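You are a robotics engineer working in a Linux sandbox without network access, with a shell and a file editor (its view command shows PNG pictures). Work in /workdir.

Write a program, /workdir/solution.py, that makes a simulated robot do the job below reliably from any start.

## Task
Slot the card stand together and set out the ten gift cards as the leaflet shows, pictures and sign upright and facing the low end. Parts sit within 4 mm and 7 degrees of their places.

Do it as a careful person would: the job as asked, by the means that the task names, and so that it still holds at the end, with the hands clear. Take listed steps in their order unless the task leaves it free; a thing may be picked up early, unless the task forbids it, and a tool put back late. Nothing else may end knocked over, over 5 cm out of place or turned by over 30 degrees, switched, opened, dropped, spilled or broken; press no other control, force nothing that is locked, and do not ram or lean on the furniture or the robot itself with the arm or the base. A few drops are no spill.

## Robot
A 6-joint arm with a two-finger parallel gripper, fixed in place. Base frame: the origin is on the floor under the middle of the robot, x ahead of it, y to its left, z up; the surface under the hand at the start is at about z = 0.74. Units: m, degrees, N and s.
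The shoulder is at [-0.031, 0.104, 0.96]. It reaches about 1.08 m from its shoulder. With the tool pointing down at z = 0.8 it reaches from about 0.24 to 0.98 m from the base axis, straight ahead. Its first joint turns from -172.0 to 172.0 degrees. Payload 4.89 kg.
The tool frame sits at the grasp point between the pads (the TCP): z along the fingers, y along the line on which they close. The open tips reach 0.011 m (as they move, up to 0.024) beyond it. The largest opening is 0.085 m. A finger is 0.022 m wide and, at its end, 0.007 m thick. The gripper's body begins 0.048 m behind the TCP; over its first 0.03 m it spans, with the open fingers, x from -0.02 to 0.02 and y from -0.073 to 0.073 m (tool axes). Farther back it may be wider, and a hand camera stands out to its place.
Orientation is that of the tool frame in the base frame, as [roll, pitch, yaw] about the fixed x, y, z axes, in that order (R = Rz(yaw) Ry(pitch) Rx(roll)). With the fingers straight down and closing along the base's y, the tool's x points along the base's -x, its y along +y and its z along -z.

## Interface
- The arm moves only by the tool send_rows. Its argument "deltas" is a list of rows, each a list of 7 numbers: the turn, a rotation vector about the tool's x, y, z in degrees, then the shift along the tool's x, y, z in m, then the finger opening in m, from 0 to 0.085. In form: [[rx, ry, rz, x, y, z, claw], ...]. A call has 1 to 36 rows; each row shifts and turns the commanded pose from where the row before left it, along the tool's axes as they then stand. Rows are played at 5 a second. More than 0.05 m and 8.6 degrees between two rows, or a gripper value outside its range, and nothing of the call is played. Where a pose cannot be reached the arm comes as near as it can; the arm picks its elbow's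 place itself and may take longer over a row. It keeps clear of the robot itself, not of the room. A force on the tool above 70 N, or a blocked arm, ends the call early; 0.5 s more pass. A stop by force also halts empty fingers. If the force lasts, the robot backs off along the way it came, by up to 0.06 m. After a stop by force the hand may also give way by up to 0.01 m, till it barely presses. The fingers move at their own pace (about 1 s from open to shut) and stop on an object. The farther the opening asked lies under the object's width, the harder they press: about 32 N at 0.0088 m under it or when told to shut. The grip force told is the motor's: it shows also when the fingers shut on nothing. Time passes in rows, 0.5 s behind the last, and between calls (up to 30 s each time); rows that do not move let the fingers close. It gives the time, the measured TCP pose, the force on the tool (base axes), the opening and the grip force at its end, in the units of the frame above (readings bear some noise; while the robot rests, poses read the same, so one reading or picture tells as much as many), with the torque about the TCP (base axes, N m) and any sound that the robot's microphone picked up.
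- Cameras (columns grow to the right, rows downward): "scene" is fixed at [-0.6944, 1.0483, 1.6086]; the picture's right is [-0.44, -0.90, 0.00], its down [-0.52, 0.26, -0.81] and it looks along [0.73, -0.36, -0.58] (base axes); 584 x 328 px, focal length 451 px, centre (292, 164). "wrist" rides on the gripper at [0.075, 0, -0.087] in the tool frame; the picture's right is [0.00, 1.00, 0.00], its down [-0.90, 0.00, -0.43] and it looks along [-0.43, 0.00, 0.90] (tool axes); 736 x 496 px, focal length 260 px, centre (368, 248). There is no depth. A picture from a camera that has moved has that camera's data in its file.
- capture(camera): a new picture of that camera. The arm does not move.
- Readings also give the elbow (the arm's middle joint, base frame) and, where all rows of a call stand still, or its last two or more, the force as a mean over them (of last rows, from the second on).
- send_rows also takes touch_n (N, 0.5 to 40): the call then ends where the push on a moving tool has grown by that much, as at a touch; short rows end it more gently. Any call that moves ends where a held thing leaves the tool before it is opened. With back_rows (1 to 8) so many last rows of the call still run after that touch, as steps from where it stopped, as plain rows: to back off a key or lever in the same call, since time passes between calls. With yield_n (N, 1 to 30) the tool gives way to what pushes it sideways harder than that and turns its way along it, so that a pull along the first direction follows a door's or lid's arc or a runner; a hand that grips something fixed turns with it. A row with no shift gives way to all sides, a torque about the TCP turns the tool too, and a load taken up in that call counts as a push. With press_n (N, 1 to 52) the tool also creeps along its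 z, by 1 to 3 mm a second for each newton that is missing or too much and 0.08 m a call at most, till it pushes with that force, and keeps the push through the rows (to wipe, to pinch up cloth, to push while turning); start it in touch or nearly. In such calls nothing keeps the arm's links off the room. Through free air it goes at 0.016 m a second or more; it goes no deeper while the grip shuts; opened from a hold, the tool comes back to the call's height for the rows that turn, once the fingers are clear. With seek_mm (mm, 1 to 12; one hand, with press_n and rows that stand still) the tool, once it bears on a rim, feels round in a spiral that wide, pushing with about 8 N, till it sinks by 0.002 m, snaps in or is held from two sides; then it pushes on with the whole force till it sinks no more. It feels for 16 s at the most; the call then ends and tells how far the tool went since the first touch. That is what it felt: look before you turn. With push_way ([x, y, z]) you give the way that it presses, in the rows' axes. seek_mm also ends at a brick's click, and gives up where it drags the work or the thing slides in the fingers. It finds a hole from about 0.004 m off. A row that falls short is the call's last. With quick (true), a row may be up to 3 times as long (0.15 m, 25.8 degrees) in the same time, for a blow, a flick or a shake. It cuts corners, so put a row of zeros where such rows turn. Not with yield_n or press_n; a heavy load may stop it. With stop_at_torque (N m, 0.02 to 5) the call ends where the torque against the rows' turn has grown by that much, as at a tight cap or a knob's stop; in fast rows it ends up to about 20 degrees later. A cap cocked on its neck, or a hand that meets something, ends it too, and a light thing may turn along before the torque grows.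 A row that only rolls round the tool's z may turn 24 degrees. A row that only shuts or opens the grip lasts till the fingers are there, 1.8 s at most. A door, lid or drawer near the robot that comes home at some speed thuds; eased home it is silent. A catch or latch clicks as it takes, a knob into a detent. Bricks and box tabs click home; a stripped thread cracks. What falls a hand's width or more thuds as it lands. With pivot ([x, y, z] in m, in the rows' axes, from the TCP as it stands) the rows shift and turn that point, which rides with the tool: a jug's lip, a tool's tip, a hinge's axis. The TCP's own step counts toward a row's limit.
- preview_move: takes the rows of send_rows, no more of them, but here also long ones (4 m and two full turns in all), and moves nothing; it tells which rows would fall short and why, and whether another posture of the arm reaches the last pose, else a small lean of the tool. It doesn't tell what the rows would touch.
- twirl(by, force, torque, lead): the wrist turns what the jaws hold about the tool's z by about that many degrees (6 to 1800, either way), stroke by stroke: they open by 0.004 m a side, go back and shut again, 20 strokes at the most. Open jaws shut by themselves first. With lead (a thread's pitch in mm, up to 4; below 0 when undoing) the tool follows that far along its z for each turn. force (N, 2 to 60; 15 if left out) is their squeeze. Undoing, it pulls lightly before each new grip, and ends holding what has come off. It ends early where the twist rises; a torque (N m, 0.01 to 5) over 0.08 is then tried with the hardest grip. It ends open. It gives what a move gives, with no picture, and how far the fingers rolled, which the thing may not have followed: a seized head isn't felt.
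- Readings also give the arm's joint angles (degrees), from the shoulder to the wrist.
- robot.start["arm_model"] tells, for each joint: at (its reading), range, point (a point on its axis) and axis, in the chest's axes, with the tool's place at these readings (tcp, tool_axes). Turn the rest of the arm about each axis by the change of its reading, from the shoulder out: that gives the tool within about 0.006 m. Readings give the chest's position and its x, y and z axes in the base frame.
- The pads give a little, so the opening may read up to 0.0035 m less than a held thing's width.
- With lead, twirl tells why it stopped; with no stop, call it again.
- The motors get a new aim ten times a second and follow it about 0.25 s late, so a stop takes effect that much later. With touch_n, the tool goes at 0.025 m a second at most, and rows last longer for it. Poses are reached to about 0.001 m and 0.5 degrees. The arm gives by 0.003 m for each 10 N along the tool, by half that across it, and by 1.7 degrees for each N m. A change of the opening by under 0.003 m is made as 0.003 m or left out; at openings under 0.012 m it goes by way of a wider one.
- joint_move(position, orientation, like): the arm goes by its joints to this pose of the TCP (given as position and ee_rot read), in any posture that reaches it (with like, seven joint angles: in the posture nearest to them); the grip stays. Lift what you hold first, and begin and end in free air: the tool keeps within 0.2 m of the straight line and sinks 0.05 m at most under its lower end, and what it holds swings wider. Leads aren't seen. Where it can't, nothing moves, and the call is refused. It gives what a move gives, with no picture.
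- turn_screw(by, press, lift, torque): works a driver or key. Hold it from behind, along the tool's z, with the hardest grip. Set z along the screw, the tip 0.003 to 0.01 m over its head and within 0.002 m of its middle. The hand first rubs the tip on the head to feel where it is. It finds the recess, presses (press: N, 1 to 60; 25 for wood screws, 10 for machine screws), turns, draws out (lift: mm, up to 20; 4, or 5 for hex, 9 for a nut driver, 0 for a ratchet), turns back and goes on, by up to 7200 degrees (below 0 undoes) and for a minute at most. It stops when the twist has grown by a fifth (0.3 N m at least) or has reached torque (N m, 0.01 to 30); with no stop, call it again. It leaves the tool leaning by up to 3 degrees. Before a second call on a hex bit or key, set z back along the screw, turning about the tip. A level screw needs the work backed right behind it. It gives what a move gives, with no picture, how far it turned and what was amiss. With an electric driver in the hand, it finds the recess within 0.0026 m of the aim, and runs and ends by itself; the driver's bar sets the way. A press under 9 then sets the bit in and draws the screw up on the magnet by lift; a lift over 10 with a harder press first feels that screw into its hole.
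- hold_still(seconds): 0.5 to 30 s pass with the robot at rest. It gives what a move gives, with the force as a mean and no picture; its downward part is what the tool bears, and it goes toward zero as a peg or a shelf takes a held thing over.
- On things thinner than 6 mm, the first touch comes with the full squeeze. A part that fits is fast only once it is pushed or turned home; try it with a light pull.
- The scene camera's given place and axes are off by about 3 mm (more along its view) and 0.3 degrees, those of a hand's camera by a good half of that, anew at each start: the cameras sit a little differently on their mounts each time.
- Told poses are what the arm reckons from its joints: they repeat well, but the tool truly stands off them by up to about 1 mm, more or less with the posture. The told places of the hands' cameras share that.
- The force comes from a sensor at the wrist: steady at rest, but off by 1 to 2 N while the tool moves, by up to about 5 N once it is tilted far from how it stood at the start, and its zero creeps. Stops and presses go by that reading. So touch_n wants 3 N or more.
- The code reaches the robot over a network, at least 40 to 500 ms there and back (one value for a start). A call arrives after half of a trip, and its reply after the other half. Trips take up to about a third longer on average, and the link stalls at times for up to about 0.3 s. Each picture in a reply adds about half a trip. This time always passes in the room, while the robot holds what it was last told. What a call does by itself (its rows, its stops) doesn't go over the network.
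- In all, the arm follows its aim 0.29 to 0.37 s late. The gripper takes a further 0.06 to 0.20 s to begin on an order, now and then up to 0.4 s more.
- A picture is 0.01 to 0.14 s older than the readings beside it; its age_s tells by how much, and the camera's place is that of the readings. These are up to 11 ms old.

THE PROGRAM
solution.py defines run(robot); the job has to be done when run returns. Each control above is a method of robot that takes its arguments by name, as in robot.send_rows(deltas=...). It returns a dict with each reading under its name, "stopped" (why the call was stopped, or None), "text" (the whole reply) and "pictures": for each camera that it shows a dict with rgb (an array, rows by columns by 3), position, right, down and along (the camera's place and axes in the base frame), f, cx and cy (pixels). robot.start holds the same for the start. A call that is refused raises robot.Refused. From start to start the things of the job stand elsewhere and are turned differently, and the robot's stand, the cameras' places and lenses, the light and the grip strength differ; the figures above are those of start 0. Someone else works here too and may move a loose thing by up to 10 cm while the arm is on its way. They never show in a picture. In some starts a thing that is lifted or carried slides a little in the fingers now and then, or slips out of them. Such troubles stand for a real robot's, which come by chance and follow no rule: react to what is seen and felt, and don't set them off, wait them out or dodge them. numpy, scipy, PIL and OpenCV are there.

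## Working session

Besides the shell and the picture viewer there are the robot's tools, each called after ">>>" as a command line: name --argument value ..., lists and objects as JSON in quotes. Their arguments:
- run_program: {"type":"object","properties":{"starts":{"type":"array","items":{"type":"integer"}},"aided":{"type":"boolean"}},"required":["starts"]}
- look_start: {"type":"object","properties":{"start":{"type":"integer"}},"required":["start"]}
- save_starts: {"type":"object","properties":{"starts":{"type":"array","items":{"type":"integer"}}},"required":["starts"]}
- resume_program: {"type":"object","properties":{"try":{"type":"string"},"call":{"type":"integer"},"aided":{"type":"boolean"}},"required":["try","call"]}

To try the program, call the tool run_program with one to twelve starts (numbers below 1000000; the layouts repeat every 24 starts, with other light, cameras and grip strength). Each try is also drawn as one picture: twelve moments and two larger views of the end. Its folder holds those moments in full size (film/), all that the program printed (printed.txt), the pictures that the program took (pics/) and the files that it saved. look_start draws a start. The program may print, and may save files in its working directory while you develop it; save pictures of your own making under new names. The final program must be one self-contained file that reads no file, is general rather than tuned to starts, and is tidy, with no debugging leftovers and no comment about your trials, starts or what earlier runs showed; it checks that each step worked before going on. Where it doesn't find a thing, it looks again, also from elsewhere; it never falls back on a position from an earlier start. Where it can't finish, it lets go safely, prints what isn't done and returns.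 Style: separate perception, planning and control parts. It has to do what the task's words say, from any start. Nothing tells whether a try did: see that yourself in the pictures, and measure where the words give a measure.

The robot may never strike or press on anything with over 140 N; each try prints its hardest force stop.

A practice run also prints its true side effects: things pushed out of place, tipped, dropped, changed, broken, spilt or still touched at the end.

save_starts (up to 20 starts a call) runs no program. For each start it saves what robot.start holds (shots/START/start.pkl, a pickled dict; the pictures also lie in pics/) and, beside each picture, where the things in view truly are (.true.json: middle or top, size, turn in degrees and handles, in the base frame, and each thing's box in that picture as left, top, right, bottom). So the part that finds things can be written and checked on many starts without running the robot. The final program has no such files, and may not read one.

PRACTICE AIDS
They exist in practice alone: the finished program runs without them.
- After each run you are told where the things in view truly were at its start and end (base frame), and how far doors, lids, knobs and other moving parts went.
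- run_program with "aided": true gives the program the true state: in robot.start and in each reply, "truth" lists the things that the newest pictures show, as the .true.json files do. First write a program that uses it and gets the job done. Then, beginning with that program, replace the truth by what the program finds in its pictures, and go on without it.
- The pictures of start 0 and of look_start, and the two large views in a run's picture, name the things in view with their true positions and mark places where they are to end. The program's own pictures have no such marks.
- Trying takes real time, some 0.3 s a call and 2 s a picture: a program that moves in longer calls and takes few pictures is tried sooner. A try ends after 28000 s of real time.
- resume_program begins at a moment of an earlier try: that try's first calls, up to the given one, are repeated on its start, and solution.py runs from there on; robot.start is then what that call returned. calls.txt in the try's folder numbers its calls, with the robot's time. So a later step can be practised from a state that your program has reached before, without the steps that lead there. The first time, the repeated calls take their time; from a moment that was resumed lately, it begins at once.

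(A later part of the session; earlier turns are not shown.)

```bash
cd /workdir && cat src/m3_perception.py
```

```text
# ======================================================================================
# Perception: cameras and the fitting of shapes to pictures
# ======================================================================================

LINEAR_LIGHT = (np.arange(256, dtype=np.float32) / 255) ** 2.2


def white_of(rgb):
    """The colour of white in a picture: that of its bright, nearly grey parts."""
    colours = rgb[::3, ::3].reshape(-1, 3).astype(np.float32) + 1
    greyish = colours[(colours.min(1) > 0.78 * colours.max(1)) & (colours.min(1) > 70)]
    if len(greyish) < 200:
        return np.full(3, np.percentile(colours, 90))
    return np.median(greyish[greyish.sum(1) >= np.percentile(greyish.sum(1), 40)], axis=0)


def bits_of(colours):
    return sum(1 << ANY.index(colour) for colour in set(colours))


class View:
    """A picture with its camera's pose; for the hand's camera also the tool's pose and opening."""

    def __init__(self, picture, tool=None, opening=None, white=None):
        self.rgb = np.ascontiguousarray(picture["rgb"][..., :3], np.uint8)
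        axes = np.stack([picture["right"], picture["down"], picture["along"]], axis=1)
        self.camera = pose_of(Rotation.from_matrix(axes).as_matrix(), np.array(picture["position"]) * 1000)
        self.focal, self.centre = picture["f"], np.array([picture["cx"], picture["cy"]]) - 0.5
        self.tool, self.opening = tool, opening
        self.white = white_of(self.rgb) if white is None else white

    def gripper(self):
        """The gripper as far as it may hide things, with a margin."""
        solids = gripper_solids(self.tool, self.opening) if self.tool is not None else []
        return [solid._replace(boxes=solid.boxes + [[-1.5], [1.5]]) for solid in solids]

    def project(self, points, camera=None):
        """The pixels and depths of points of the base frame."""
        local = apply(inverse(self.camera if camera is None else camera), points)
        depth = local[..., 2]
        return self.focal * local[..., :2] / np.maximum(depth, 1.0)[..., None] + self.centre, depth

    def shows(self, points, solids=(), margin=6):
        """Which points lie in the picture, with neither the gripper nor the solids in front."""
        pixels, depth = self.project(points)
        seen = (depth > 20) & (pixels > margin).all(-1) & (pixels < 2 * self.centre - margin).all(-1)
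        seen[seen] = ~hidden(self.camera[:3, 3], points[seen], [*solids, *self.gripper()])
        return seen

    def colours(self, pixels):
        """The picture between its pixels, in linear light."""
        light = LINEAR_LIGHT[self.rgb]
        where = [pixels[..., 1], pixels[..., 0]]
        return np.stack([map_coordinates(light[..., c], where, order=1, mode="nearest") for c in range(3)], -1)

    def shades(self, points):
        """The colours seen at points of the base frame, with white as 1."""
        return self.colours(self.project(points)[0]) ** (1 / 2.2) * 255 / self.white

    def hues(self):
        """The nearest of the kit's colours at every second pixel, as a bit."""
        shade = np.log(cv2.GaussianBlur(self.rgb, (0, 0), 0.7)[::2, ::2] / self.white + 0.03)
        hue = shade[..., None, [0, 2]] - shade[..., None, [1]]
        distance = np.linalg.norm(hue - np.array(list(HUES.values())), axis=-1)
        dark = shade.mean(-1) < np.log(0.36)
        distance[dark, ANY.index("white")] = distance[~dark, ANY.index("black")] = np.inf
        return 1 << distance.argmin(-1)

    def render(self, solids):
        """The depth and the colour bits that the solids and the gripper give to every second pixel."""
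        rows, columns = self.hues.shape
        pixels = np.stack(np.meshgrid(np.arange(columns), np.arange(rows)), -1) * 2
        rays = np.dstack([(pixels - self.centre) / self.focal, np.ones((rows, columns))])
        depths, expected = np.full((rows, columns), np.inf), np.full((rows, columns), bits_of(BACKGROUND))
        for pose, boxes, colours in [*solids, *self.gripper()]:
            local = inverse(pose) @ self.camera
            for block, corners, depth in zip(boxes, *self.project(apply(pose, corners_of(boxes)))):
                if not colours or depth.max() < 1:
                    continue
                low, high = np.clip([corners.min(0) / 2, corners.max(0) / 2 + 2], 0, 9999).astype(int)
                window = np.s_[low[1]:high[1], low[0]:high[0]] if depth.min() > 1 else np.s_[:, :]
                ray = rays[window] @ local[:3, :3].T + 1e-9
                near, far = (block[0] - local[:3, 3]) / ray, (block[1] - local[:3, 3]) / ray
                enter, leave = np.minimum(near, far).max(-1), np.maximum(near, far).min(-1)
                hit = (enter < leave) & (enter > 0) & (enter < depths[window])
                depths[window][hit], expected[window][hit] = enter[hit], bits_of(colours)
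        return depths, expected

    def plan(self, frame, x_range, y_range, cell):
        """The picture redrawn on the x-y plane of a frame, and which of its cells are in sight."""
        x, y = np.meshgrid(np.arange(*x_range, cell), np.arange(*y_range, cell))
        points = apply(frame, np.stack([x, y, np.zeros_like(x)], -1))
        pixels = self.project(points)[0].astype(np.float32)
        image = cv2.remap(self.rgb, pixels[..., 0], pixels[..., 1], cv2.INTER_LINEAR).astype(np.float32)
        coarse = points[::4, ::4]
        seen = self.shows(coarse.reshape(-1, 3), margin=2).reshape(coarse.shape[:2]).astype(np.uint8)
        seen = cv2.resize(cv2.erode(seen, np.ones((3, 3))), None, fx=4, fy=4, interpolation=cv2.INTER_NEAREST)
        return image, seen[:x.shape[0], :x.shape[1]] > 0


class EdgeMarks:
    """Points along those edges of a shape that a view should show."""

    def __init__(self, view, shape, pose, solids, spacing=6.0):
        length = np.linalg.norm(shape.end - shape.start, axis=1)
        depth = np.maximum(view.project(apply(pose, (shape.start + shape.end) / 2))[1], 80)
        counts = np.maximum(np.round(length * view.focal / depth / spacing), 1).astype(int)
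        edge = np.repeat(np.arange(len(counts)), counts)
        share = np.concatenate([(np.arange(n) + 0.5) / n for n in counts])
        run = (shape.end - shape.start)[edge] / length[edge, None]
        points = shape.start[edge] + run * (share * length[edge])[:, None]
        pixels = view.project(apply(pose, points))[0]
        along = view.project(apply(pose, points + run))[0] - pixels
        scale = np.linalg.norm(along, axis=1) + 1e-9
        across = np.stack([along[:, 1], -along[:, 0]], 1) / scale[:, None]
        inward = view.project(apply(pose, points + shape.inward[edge]))[0] - pixels
        across *= np.where((across * inward).sum(1) < 0, -1, 1)[:, None]
        keep = np.minimum(share, 1 - share) * length[edge] * scale > 1.5
        keep &= view.shows(apply(pose, points), [*solids, Solid(pose, shape.boxes, ANY)])
        self.view, self.edge, self.points, self.pixels = view, edge[keep], points[keep], pixels[keep]
        self.across, self.contrast = across[keep], shape.contrast[edge][keep]
        self.axis = np.abs(run[keep]).argmax(1)

    def match(self, reach):
        """Finds, within reach pixels across each edge, the step in the picture that it belongs to."""
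        offsets = np.arange(-reach - 2, reach + 2.01, 0.25)
        along = self.across[:, ::-1] * (1, -1)
        probes = (self.pixels[:, None, None] + self.across[:, None, None] * offsets[:, None, None]
                  + along[:, None, None] * np.array([-1.0, 0.0, 1.0])[:, None])
        profile = self.view.colours(probes).mean(2)
        slope = gaussian_filter1d(profile, 2.5, axis=1, order=1) * 4
        steepness = np.linalg.norm(slope, axis=2)
        steepness *= self.contrast[:, None] * slope[..., 0] >= 0
        level = np.linalg.norm(gaussian_filter1d(profile, 4, axis=1), axis=2)
        strength = (steepness / (level + 0.03))[:, 1:-1]
        peak = (steepness[:, 1:-1] >= steepness[:, :-2]) & (steepness[:, 1:-1] > steepness[:, 2:])
        peak &= (np.abs(offsets[1:-1]) <= reach) & (strength > 0.05)
        merit = peak * np.sqrt(strength) * np.exp(-0.5 * (offsets[1:-1] / (0.7 * reach)) ** 2)
        best, rows = merit.argmax(1) + 1, np.arange(len(merit))
        before, at, after = (steepness[rows, best + i] for i in (-1, 0, 1))
        offset = offsets[best] + 0.125 * (before - after) / np.minimum(before - 2 * at + after, -1e-9)
        self.found = merit.any(1)
        self.target = self.pixels + self.across * np.where(self.found, offset, 0)[:, None]
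        return self

    def misfit(self, pose, camera=None):
        """How far, in pixels, each point of the shape at this pose is from its matched step."""
        pixels = self.view.project(apply(pose, self.points), camera)[0]
        return np.where(self.found, ((pixels - self.target) * self.across).sum(1), 9.0)


def robust_solve(misfit, start, spread, tolerance):
    """Gauss-Newton on pixel misfits, with a prior of the given spread around zero on each unknown."""
    values, noise = np.array(start, float), 0.5
    for _ in range(6):
        residual = misfit(values)
        jacobian = np.stack([(misfit(values + 0.01 * e) - residual) / 0.01 for e in np.eye(len(values))], 1)
        weighted = jacobian.T / (1 + (residual / tolerance) ** 2) / noise ** 2
        normal = weighted @ jacobian + np.diag(1 / spread ** 2)
        values -= np.linalg.solve(normal, weighted @ residual + values / spread ** 2)
    return values


class Fit:
    """A shape's pose as found in pictures.

    share is the part of its edge points that bear it out, support that of the worst direction.
    """

    def __init__(self, pose, marks):
        self.pose, self.marks = pose, marks
        agree = np.concatenate([np.abs(m.misfit(pose)) < 0.9 for m in marks])
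        axis = np.concatenate([m.axis for m in marks])
        groups = [agree[axis == i] for i in range(3)]
        self.support = min((group.mean() for group in groups if len(group) >= 7), default=0.0)
        self.share = agree.mean() if len(agree) >= 12 else 0.0


def fit_shape(views, shape, guess, spread, solids=(), reaches=(5, 3, 2, 2), start=None, pivot=(0, 0, 0)):
    """Moves a shape from the guess (or from start) until its edges lie on those of the pictures.

    spread tells how far off the guess may be, along and about the shape's axes through pivot.
    """
    base, back = guess @ shift(*pivot), shift(*-np.array(pivot, float))
    values = np.zeros(6) if start is None else difference(base, start @ shift(*pivot))
    for reach in reaches:
        marks = [EdgeMarks(view, shape, base @ twist(values) @ back, solids).match(reach) for view in views]
        values = robust_solve(lambda v: np.concatenate([m.misfit(base @ twist(v) @ back) for m in marks]),
                              values, np.array(spread, float), reach / 5)
    return Fit(base @ twist(values) @ back, marks)


def edge_contrast(view, shape, guess, moves, solids=(), blur=1.2):
    """How much contrast the shape's edges meet at each of the poses guess @ move."""
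    marks = EdgeMarks(view, shape, guess, solids, spacing=8.0)
    if len(marks.points) < 8:
        return np.zeros(len(moves))
    image = cv2.GaussianBlur(np.log(view.rgb + np.float32(25)), (0, 0), blur)
    slope_x, slope_y = (cv2.Sobel(image, cv2.CV_32F, i, 1 - i) * blur / 8 for i in (1, 0))
    scores = []
    for move in moves:
        pixels = view.project(apply(guess @ move, marks.points))[0]
        column, row = np.clip(np.round(pixels), 0, 2 * view.centre - 1).astype(int).T
        slope = slope_x[row, column] * marks.across[:, :1] + slope_y[row, column] * marks.across[:, 1:]
        steepness = np.linalg.norm(slope, axis=1) * (marks.contrast * slope[:, 0] >= 0)
        scores.append(np.mean(steepness / (steepness + 0.12)))
    return np.array(scores)


def search_shape(view, shape, guess, moves, solids=(), blur=1.2):
    return guess @ moves[edge_contrast(view, shape, guess, moves, solids, blur).argmax()]


def grid_of_moves(pivot=(0, 0, 0), **ranges):
    """All combinations of shifts x, y, z and turns rx, ry, rz, each given as (limit, step)."""
    ticks = [np.arange(-ranges[k][0], ranges[k][0] + 1e-6, ranges[k][1]) if k in ranges else [0.0]
             for k in ("x", "y", "z", "rx", "ry", "rz")]
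    there = shift(*pivot)
    back = inverse(there)
    return [there @ twist(step) @ back for step in itertools.product(*ticks)]


def calibrate(views, board, solids):
    """The board's pose and the error of the hand camera's mount, from views at several angles."""
    told = [view.camera for view in views]
    spread = np.array([20, 20, 20, 0.02, 0.02, 5, 1.5, 1.5, 2.0, 0.2, 0.2, 0.2])
    values = np.zeros(12)
    for reach in (7, 5, 3, 2, 2):
        marks = [EdgeMarks(view, BOARD, board @ twist(values[:6]), solids).match(reach) for view in views]

        def misfit(v):
            return np.concatenate([m.misfit(board @ twist(v[:6]), camera @ twist(v[6:]))
                                   for m, camera in zip(marks, told)])

        values = robust_solve(misfit, values, spread, reach / 5)
        for view, camera in zip(views, told):
            view.camera = camera @ twist(values[6:])
    return Fit(board @ twist(values[:6]), marks), twist(values[6:])


# ======================================================================================
# Perception: finding things without a good guess
# ======================================================================================

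def match_turned(image, template, anchor, angles):
    """Correlates an image with a template at each angle: the best score and angle of each cell.

    anchor is the template's cell (column, row) that the result refers to.
    """
    radius = int(np.hypot(*np.maximum(anchor, np.subtract(template.shape[::-1], anchor)))) + 1
    best, best_angle = np.full(image.shape, -np.inf, np.float32), np.zeros(image.shape)
    for angle in angles:
        matrix = cv2.getRotationMatrix2D(tuple(map(float, anchor)), -float(angle), 1.0)
        matrix[:, 2] += radius - np.array(anchor)
        kernel = cv2.warpAffine(template, matrix, (2 * radius + 1, 2 * radius + 1))
        score = cv2.filter2D(image, -1, kernel, borderType=cv2.BORDER_CONSTANT)
        best_angle[score > best] = angle
        best = np.maximum(best, score)
    return best, best_angle


def find_tray(views):
    """The kit's frame, roughly, from the green mat with the board on it; and how well it matches."""
    cell, extent = 6.0, (-1200.0, 1200.0)
    level = shift(z=SURFACE_HEIGHT - TABLE_Z + MAT_Z)
    votes, counts = 0.0, 0.0
    for view in views:
        image, seen = view.plan(level, extent, extent, cell)
        red, green, blue = np.moveaxis(image / view.white + 0.02, -1, 0)
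        mat = (green > 1.08 * red) & (blue < 1.08 * green) & (blue > 0.95 * red) & (green > 0.2)
        votes, counts = votes + np.where(mat, 1.0, -0.2) * seen, counts + seen
    x, y = np.meshgrid(np.arange(-450, 451, cell), np.arange(-258, 145, cell))
    on_mat = (x > MAT_X[0]) & (x < MAT_X[1]) & (y > MAT_Y[0]) & (y < MAT_Y[1])
    on_board = (np.abs(x) < 125) & (np.abs(y) < 86)
    template = np.where(on_board, -2.0, np.where(on_mat, 1.0, -1.0)).astype(np.float32)
    template = (template - template.mean()) / (on_mat & ~on_board).sum()
    image = (votes / np.maximum(counts, 1)).astype(np.float32)
    score, angle = match_turned(image, template, (450 / cell, 258 / cell), np.arange(0, 360, 3))
    row, column = np.unravel_index(score.argmax(), score.shape)
    origin = shift(extent[0] + column * cell, extent[0] + row * cell, SURFACE_HEIGHT - TABLE_Z)
    return origin @ turn(Z, angle[row, column]), score.max()


def find_board(view, guess):
    coarse = search_shape(view, BOARD, guess, grid_of_moves(x=(36, 4), y=(36, 4), rz=(6, 1.5)), blur=2.5)
    return fit_shape([view], BOARD, coarse, (10, 10, 10, 0.05, 0.05, 3), reaches=(8, 5, 3, 2))


def is_wood(colours):
    """Which colours, with white as 1, are those of the pale wood's lit faces."""
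    red, green, blue = np.moveaxis(colours + 0.02, -1, 0)
    return (red > 1.25 * blue) & (red > green) & (red < 1.5 * green) & (red > 0.4)


def read_rail(view, pose, names, solids):
    """Which rail lies along the pose's x axis, and where: the best (agreement, name, pose).

    The rails are told apart by the dark slots and sockets on their middle line.
    """
    along = np.arange(-260.0, 260.1)
    points = apply(pose, [[(x, y, 0) for y in (-8.5, -1.5, 0.0, 1.5, 8.5)] for x in along])
    seen = view.shows(points.reshape(-1, 3), solids).reshape(-1, 5).all(1)
    colours = view.shades(points)
    wood, light = is_wood(colours[:, [0, 4]]).mean(1), colours.sum(-1)
    dimming = 1 - light[:, 1:4].min(1) / (light[:, [0, 4]].min(1) + 0.01)
    dark, black = np.clip((dimming - 0.03) / 0.2, 0, 1), np.clip((dimming - 0.15) / 0.3, 0, 1)
    x = np.abs(np.arange(-160.0, 160.1))
    inside, best = x < RAIL_LENGTH / 2, (0.0, None, pose)
    for name in names:
        slots, sockets = RAIL_HOLES[name]
        slot = (np.abs(x[:, None] - slot_places(slots)) < SLOT_LENGTH / 2).any(1)
        socket = sockets & (np.abs(x - SOCKET_X) < SOCKET_WIDTH / 2)
        wrong = sum(np.correlate(found * seen, expected * 1.0) for found, expected in (
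            (1 - wood, inside), (wood, ~inside), (1 - dark, slot), (1 - black, socket), (black, inside & ~slot & ~socket)))
        visible = np.correlate(seen * 1.0, np.ones_like(x))
        agreement = (1 - wrong / np.maximum(visible, 1)) * (visible > 200)
        place = agreement.argmax()
        best = max(best, (agreement[place], name, pose @ shift(place - 100.0)), key=lambda entry: entry[0])
    return best


def find_rails(view, kit, names, solids):
    """The poses of the rails that lie on the mat in a view, by name."""
    cell, x_range, y_range = 3.0, (-450.0, 600.0), (-420.0, 270.0)
    level = kit @ shift(z=MAT_Z + RAIL_HEIGHT)
    image, seen = view.plan(level, x_range, y_range, cell)
    wood = np.where(seen, is_wood(image / view.white), 0.3).astype(np.float32)
    x, y = np.meshgrid(np.arange(-156, 157, cell), np.arange(-27, 28, cell))
    inside = (np.abs(x) < RAIL_LENGTH / 2) & (np.abs(y) < RAIL_WIDTH / 2)
    template = np.where(inside, 1 / inside.sum(), -1 / (~inside).sum()).astype(np.float32)
    score, angle = match_turned(wood, template, (156 / cell, 27 / cell), np.arange(0, 180, 2))
    found, moves, shape = [], grid_of_moves(y=(9, 1), rz=(2.5, 0.5)), RAILS["three slot rail"]
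    while score.max() > 0.25 and len(found) < 8:
        row, column = np.unravel_index(score.argmax(), score.shape)
        guess = level @ shift(x_range[0] + column * cell, y_range[0] + row * cell) @ turn(Z, angle[row, column])
        run = turn(Z, angle[row, column])[:2, 0] * RAIL_LENGTH / 2 / cell
        cv2.line(score, *(np.round((column, row) + sign * run).astype(int).tolist() for sign in (-1, 1)), 0.0, 12)
        found.append(read_rail(view, search_shape(view, shape, guess, moves, solids), names, solids))
    rails = {}
    found.sort(key=lambda entry: entry[0])
    for agreement, name, pose in found:
        if agreement > 0.8:
            fit = fit_shape([view], RAILS[name], pose, (3, 2, 0.3, 0.2, 0.05, 1), solids, reaches=(3, 2, 2))
            if fit.support > 0.65:
                rails[name] = fit.pose
    return rails


def board_white(views, board, solids):
    """The colour of white for the hand's camera, from that of the bare board."""
    points = apply(board, BOARD.tiles[(BOARD.normals[:, 2] > 0)])
    colours = [view.shades(points[view.shows(points, solids)]) * view.white for view in views]
    return np.median(np.concatenate(colours), axis=0) / BOARD_COLOUR


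def hues_at(view, points, solids):
    """The colour bits at those of the points that a view shows."""
    column, row = np.round(view.project(points[view.shows(points, solids)])[0] / 2).astype(int).T
    return view.hues[row, column]


def name_cards(view, holders, solids):
    """The colour of the card in each holder, and the share of its border that shows it, at the least."""
    border = CARD.tiles[CARD.plain & (CARD.tiles[:, 1] < -0.9) & (CARD.tiles[:, 2] > 50)]
    shares = np.zeros((len(holders), len(CARD_COLOURS)))
    for lean in (-6, -4, -2, 0, 3, 6):
        cards = [Solid(holder @ turn(X, lean), CARD.boxes, ANY) for holder in holders]
        for i, card in enumerate(cards):
            hues = hues_at(view, apply(card.pose, border), [*solids, *cards])
            found = [(hues == bits_of([colour])).sum() / max(len(hues), 6) for colour in CARD_COLOURS]
            shares[i] = np.maximum(shares[i], found)
    rows, columns = linear_sum_assignment(-shares)
    return [CARD_COLOURS[i] for i in columns], shares[rows, columns].min()


class Evidence:
    """What pictures say for and against a thing of certain colours, the main one first, being at a place.

    A pixel speaks for it if it has such a colour and the known solids don't account for that; it
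    speaks against it if it shows just what the known solids would show without the thing.
    """

    def __init__(self, views, colours, solids):
        self.layers = []
        for view in views:
            depths, expected = view.render(solids)
            for axis in (0, 1):
                expected = np.bitwise_or.reduce([np.roll(expected, step, axis) for step in (-1, 0, 1)])
            main, own, explained = (view.hues & bits > 0 for bits in (bits_of(colours[:1]), bits_of(colours), expected))
            blobs = cv2.blur((own & ~explained).astype(np.float32), (3, 3)) > 0.5
            values = np.where(explained, np.select([main, own], [0.15, -0.3], -1.0), own & blobs)
            self.layers.append((view, np.pad(depths, 1), np.pad(values, 1)))

    def at(self, points):
        """For each view: its camera's place, the evidence at the points, and whether they are in sight."""
        for view, depths, values in self.layers:
            pixels, depth = view.project(points)
            cells = np.clip(pixels / 2 + 1.5, 0, np.array(values.shape[::-1]) - 1).astype(int)
            seen = (depth > 20) & (depth < depths[cells[..., 1], cells[..., 0]] + 1.0)
            yield view.camera[:3, 3], values[cells[..., 1], cells[..., 0]] * seen, seen

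    def weigh(self, shape, poses):
        """The evidence for the shape at each pose, and the area that it is drawn from."""
        rotations = np.swapaxes(poses[:, :3, :3], 1, 2)
        points, normals = shape.tiles @ rotations + poses[:, None, :3, 3], shape.normals @ rotations
        total, area = 0.0, 0.0
        for eye, value, seen in self.at(points):
            rays = eye - points
            size = np.maximum((normals * rays).sum(-1), 0) / np.linalg.norm(rays, axis=-1)
            total += (size * np.where(shape.plain, value, np.maximum(value, 0))).sum(1)
            area += (size * seen * np.where(shape.plain, 1.0, 0.5)).sum(1)
        return total, area

    def share(self, shape, pose):
        """The evidence for the shape at one pose, from -1 to about 1."""
        total, area = self.weigh(shape, pose[None])
        return total[0] / max(area[0], 200.0)

    def best(self, shape, poses):
        return poses[self.weigh(shape, np.array(poses))[0].argmax()]


def measure(view, shape, colours, guess, spread, wobbles, solids, reaches):
    """The fit of a shape that stands at about the guess, give or take one of the wobbles; and the evidence for it."""
    evidence, starts = Evidence([view], colours, solids), np.array([guess @ wobble for wobble in wobbles])
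    weights = evidence.weigh(shape, starts)[0]
    merits = weights / max(np.abs(weights).max(), 200.0) + 2 * edge_contrast(view, shape, guess, wobbles, solids)
    fits = [fit_shape([view], shape, starts[i], spread, solids, reaches) for i in np.argsort(-merits)[:6]]
    shares = [evidence.share(shape, fit.pose) for fit in fits]
    return max(zip(fits, shares), key=lambda found: found[0].share + found[1])


def is_missing(views, shape, colours, pose, solids, name=''):
    """Whether views that have the place in plain sight speak against a shape being at this pose."""
    if sum(view.shows(apply(pose, shape.tiles), solids).mean() for view in views) < 0.8:
        return False
    fit = fit_shape(views, shape, pose, (1.0, 1.0, 0.7, 2.0, 0.5, 0.5), solids, (3, 2, 2))
    note('      audit', name, 'edges %.2f evidence %.2f' % (fit.share, Evidence(views, colours, solids).share(shape, fit.pose)), difference(pose, fit.pose))
    return fit.share + Evidence(views, colours, solids).share(shape, fit.pose) < 0.45


def hunt(evidence, shape, kit, place, count=4):
    """The likeliest poses of a shape that may lie any way up near a place in the kit's frame."""
    random = np.random.default_rng(0)
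    ticks = np.arange(-240, 241, 8.0)
    cells = np.stack(np.meshgrid(place[0] + ticks, place[1] + ticks, np.arange(TABLE_Z + 2, 200, 6.0)), -1)
    cells = apply(kit, cells.reshape(-1, 3))
    votes = sum(value for _, value, _ in evidence.at(cells))
    cells = cells[np.argsort(-votes - random.random(len(votes)) * 0.5)[:600]]

    def poses_of(rotations, middles):
        poses = np.tile(np.eye(4), (len(middles), 1, 1))
        poses[:, :3, :3], poses[:, :3, 3] = rotations, middles - rotations @ shape.middle
        return poses

    seeds = 3000
    angles = random.uniform(-180, 180, (seeds, 3))
    angles[::2, :2] = random.integers(4, size=(seeds // 2, 2)) * 90
    rotations = Rotation.from_euler("xyz", angles, degrees=True).as_matrix()
    offsets = shape.middle - shape.tiles[random.integers(len(shape.tiles), size=seeds)]
    middles = cells[random.integers(len(cells), size=seeds)] + (rotations @ offsets[..., None])[..., 0] * 0.7
    scores = evidence.weigh(shape, poses_of(rotations, middles))[0]
    radii = np.sqrt(np.square(shape.tiles - shape.middle).mean(0))
    levers = np.sqrt(np.square(radii).sum() - np.square(radii))
    for kept, tries, step in ((200, 2, 8.0), (80, 4, 5.0), (30, 10, 2.5), (12, 24, 1.0)):
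        order = np.argsort(-scores)[:kept]
        rotations, middles, scores = rotations[order], middles[order], scores[order]
        for _ in range(18):
            moves = random.normal(size=(kept, tries, 6)) * (random.random((kept, tries, 6)) < 0.4) * step
            spins = Rotation.from_rotvec(moves[..., 3:].reshape(-1, 3) / levers).as_matrix()
            turned = rotations[:, None] @ spins.reshape(kept, tries, 3, 3)
            moved = middles[:, None] + (rotations[:, None] @ moves[..., :3, None])[..., 0]
            tried = evidence.weigh(shape, poses_of(turned.reshape(-1, 3, 3), moved.reshape(-1, 3)))[0]
            tried = tried.reshape(kept, tries)
            better = np.flatnonzero(tried.max(1) > scores)
            best = tried.argmax(1)[better]
            rotations[better], middles[better] = turned[better, best], moved[better, best]
            scores[better] = tried[better, best]
    return poses_of(rotations, middles)[np.argsort(-scores)[:count]]


def find_loose(views, shape, colours, solids, kit, place, guesses):
    """The fit of a shape that may lie any way up near a place, and the evidence for it."""
    evidence, best = Evidence(views, colours, solids), (-np.inf, None, 0.0)
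    for pose in [evidence.best(shape, guesses), *hunt(evidence, shape, kit, place)]:
        for reaches in ((7, 5, 3, 2), (3, 2, 2)):
            fit = fit_shape(views, shape, pose, (6, 6, 6, 8, 8, 8), solids, reaches, pivot=shape.middle)
            total = evidence.weigh(shape, fit.pose[None])[0][0]
            if total * fit.share ** 3 > best[0]:
                best = total * fit.share ** 3, fit, evidence.share(shape, fit.pose)
    return best[1:]


def face_of(views, shape, pose, solids):
    """The print on a plate's front, from the view that shows the most of it; NaN where it doesn't."""
    low, high = shape.boxes[0]
    x, z = np.meshgrid(np.arange(low[0] + 5, high[0] - 4.9), np.arange(low[2] + 5, high[2] - 4.9))
    points = apply(pose, np.stack([x, np.full_like(x, low[1]), z], -1))
    best = (0.15, np.full((*x.shape, 3), np.nan))
    for view in views:
        ray = view.camera[:3, 3] - points.mean((0, 1))
        seen = view.shows(points.reshape(-1, 3), solids).reshape(x.shape)
        merit = seen.mean() * -pose[:3, 1] @ ray / np.linalg.norm(ray)
        if merit > best[0]:
            best = merit, np.where(seen[..., None], cv2.GaussianBlur(np.log(view.shades(points) + 0.1), (0, 0), 1.2), np.nan)
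    return best[1]


def likeness(face, known):
    """The correlation of two prints, lessened if the first is faint; None if too little of them was seen."""
    both = ~np.isnan(face + known).any(-1)
    if both.mean() < 0.3:
        return None
    first, second = (image[both] - image[both].mean(0) for image in (face, known))
    return (first * second).mean() / (max(first.std(), 0.4 * second.std()) * second.std())


def orient(views, shape, pose, known, solids):
    """The pose of a printed plate turned so that it agrees with its known print; and whether that was seen."""
    poses = [pose @ flip for flip in shape.flips()]
    scores = [likeness(face_of(views, shape, flipped, solids), known) for flipped in poses]
    note('      orient', scores)
    best = max(range(4), key=lambda i: 0.3 if scores[i] is None else scores[i])
    return poses[best], scores[best] is not None and scores[best] > 0.3


def orient_rail(views, shape, pose, solids):
    """The pose of a rail rolled so that its slots are where they are seen, or else underneath."""
    rolls = [pose @ shape.turned(X, angle) for angle in (0, 90, 180, 270)]
    fits = [fit_shape(views, BLANK_RAIL, roll, (4, 3, 3, 8, 1, 1), solids, (3, 2, 2), pivot=shape.middle) for roll in rolls]
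    fits = [fit_shape(views, shape, fit.pose, (3, 1, 1, 2, 0.5, 0.5), solids, (3, 2, 2), pivot=shape.middle) for fit in fits]
    best = max(fits, key=lambda fit: fit.share)
    return best.pose if best.share > 0.65 else min(rolls, key=lambda roll: roll[2, 2])
```

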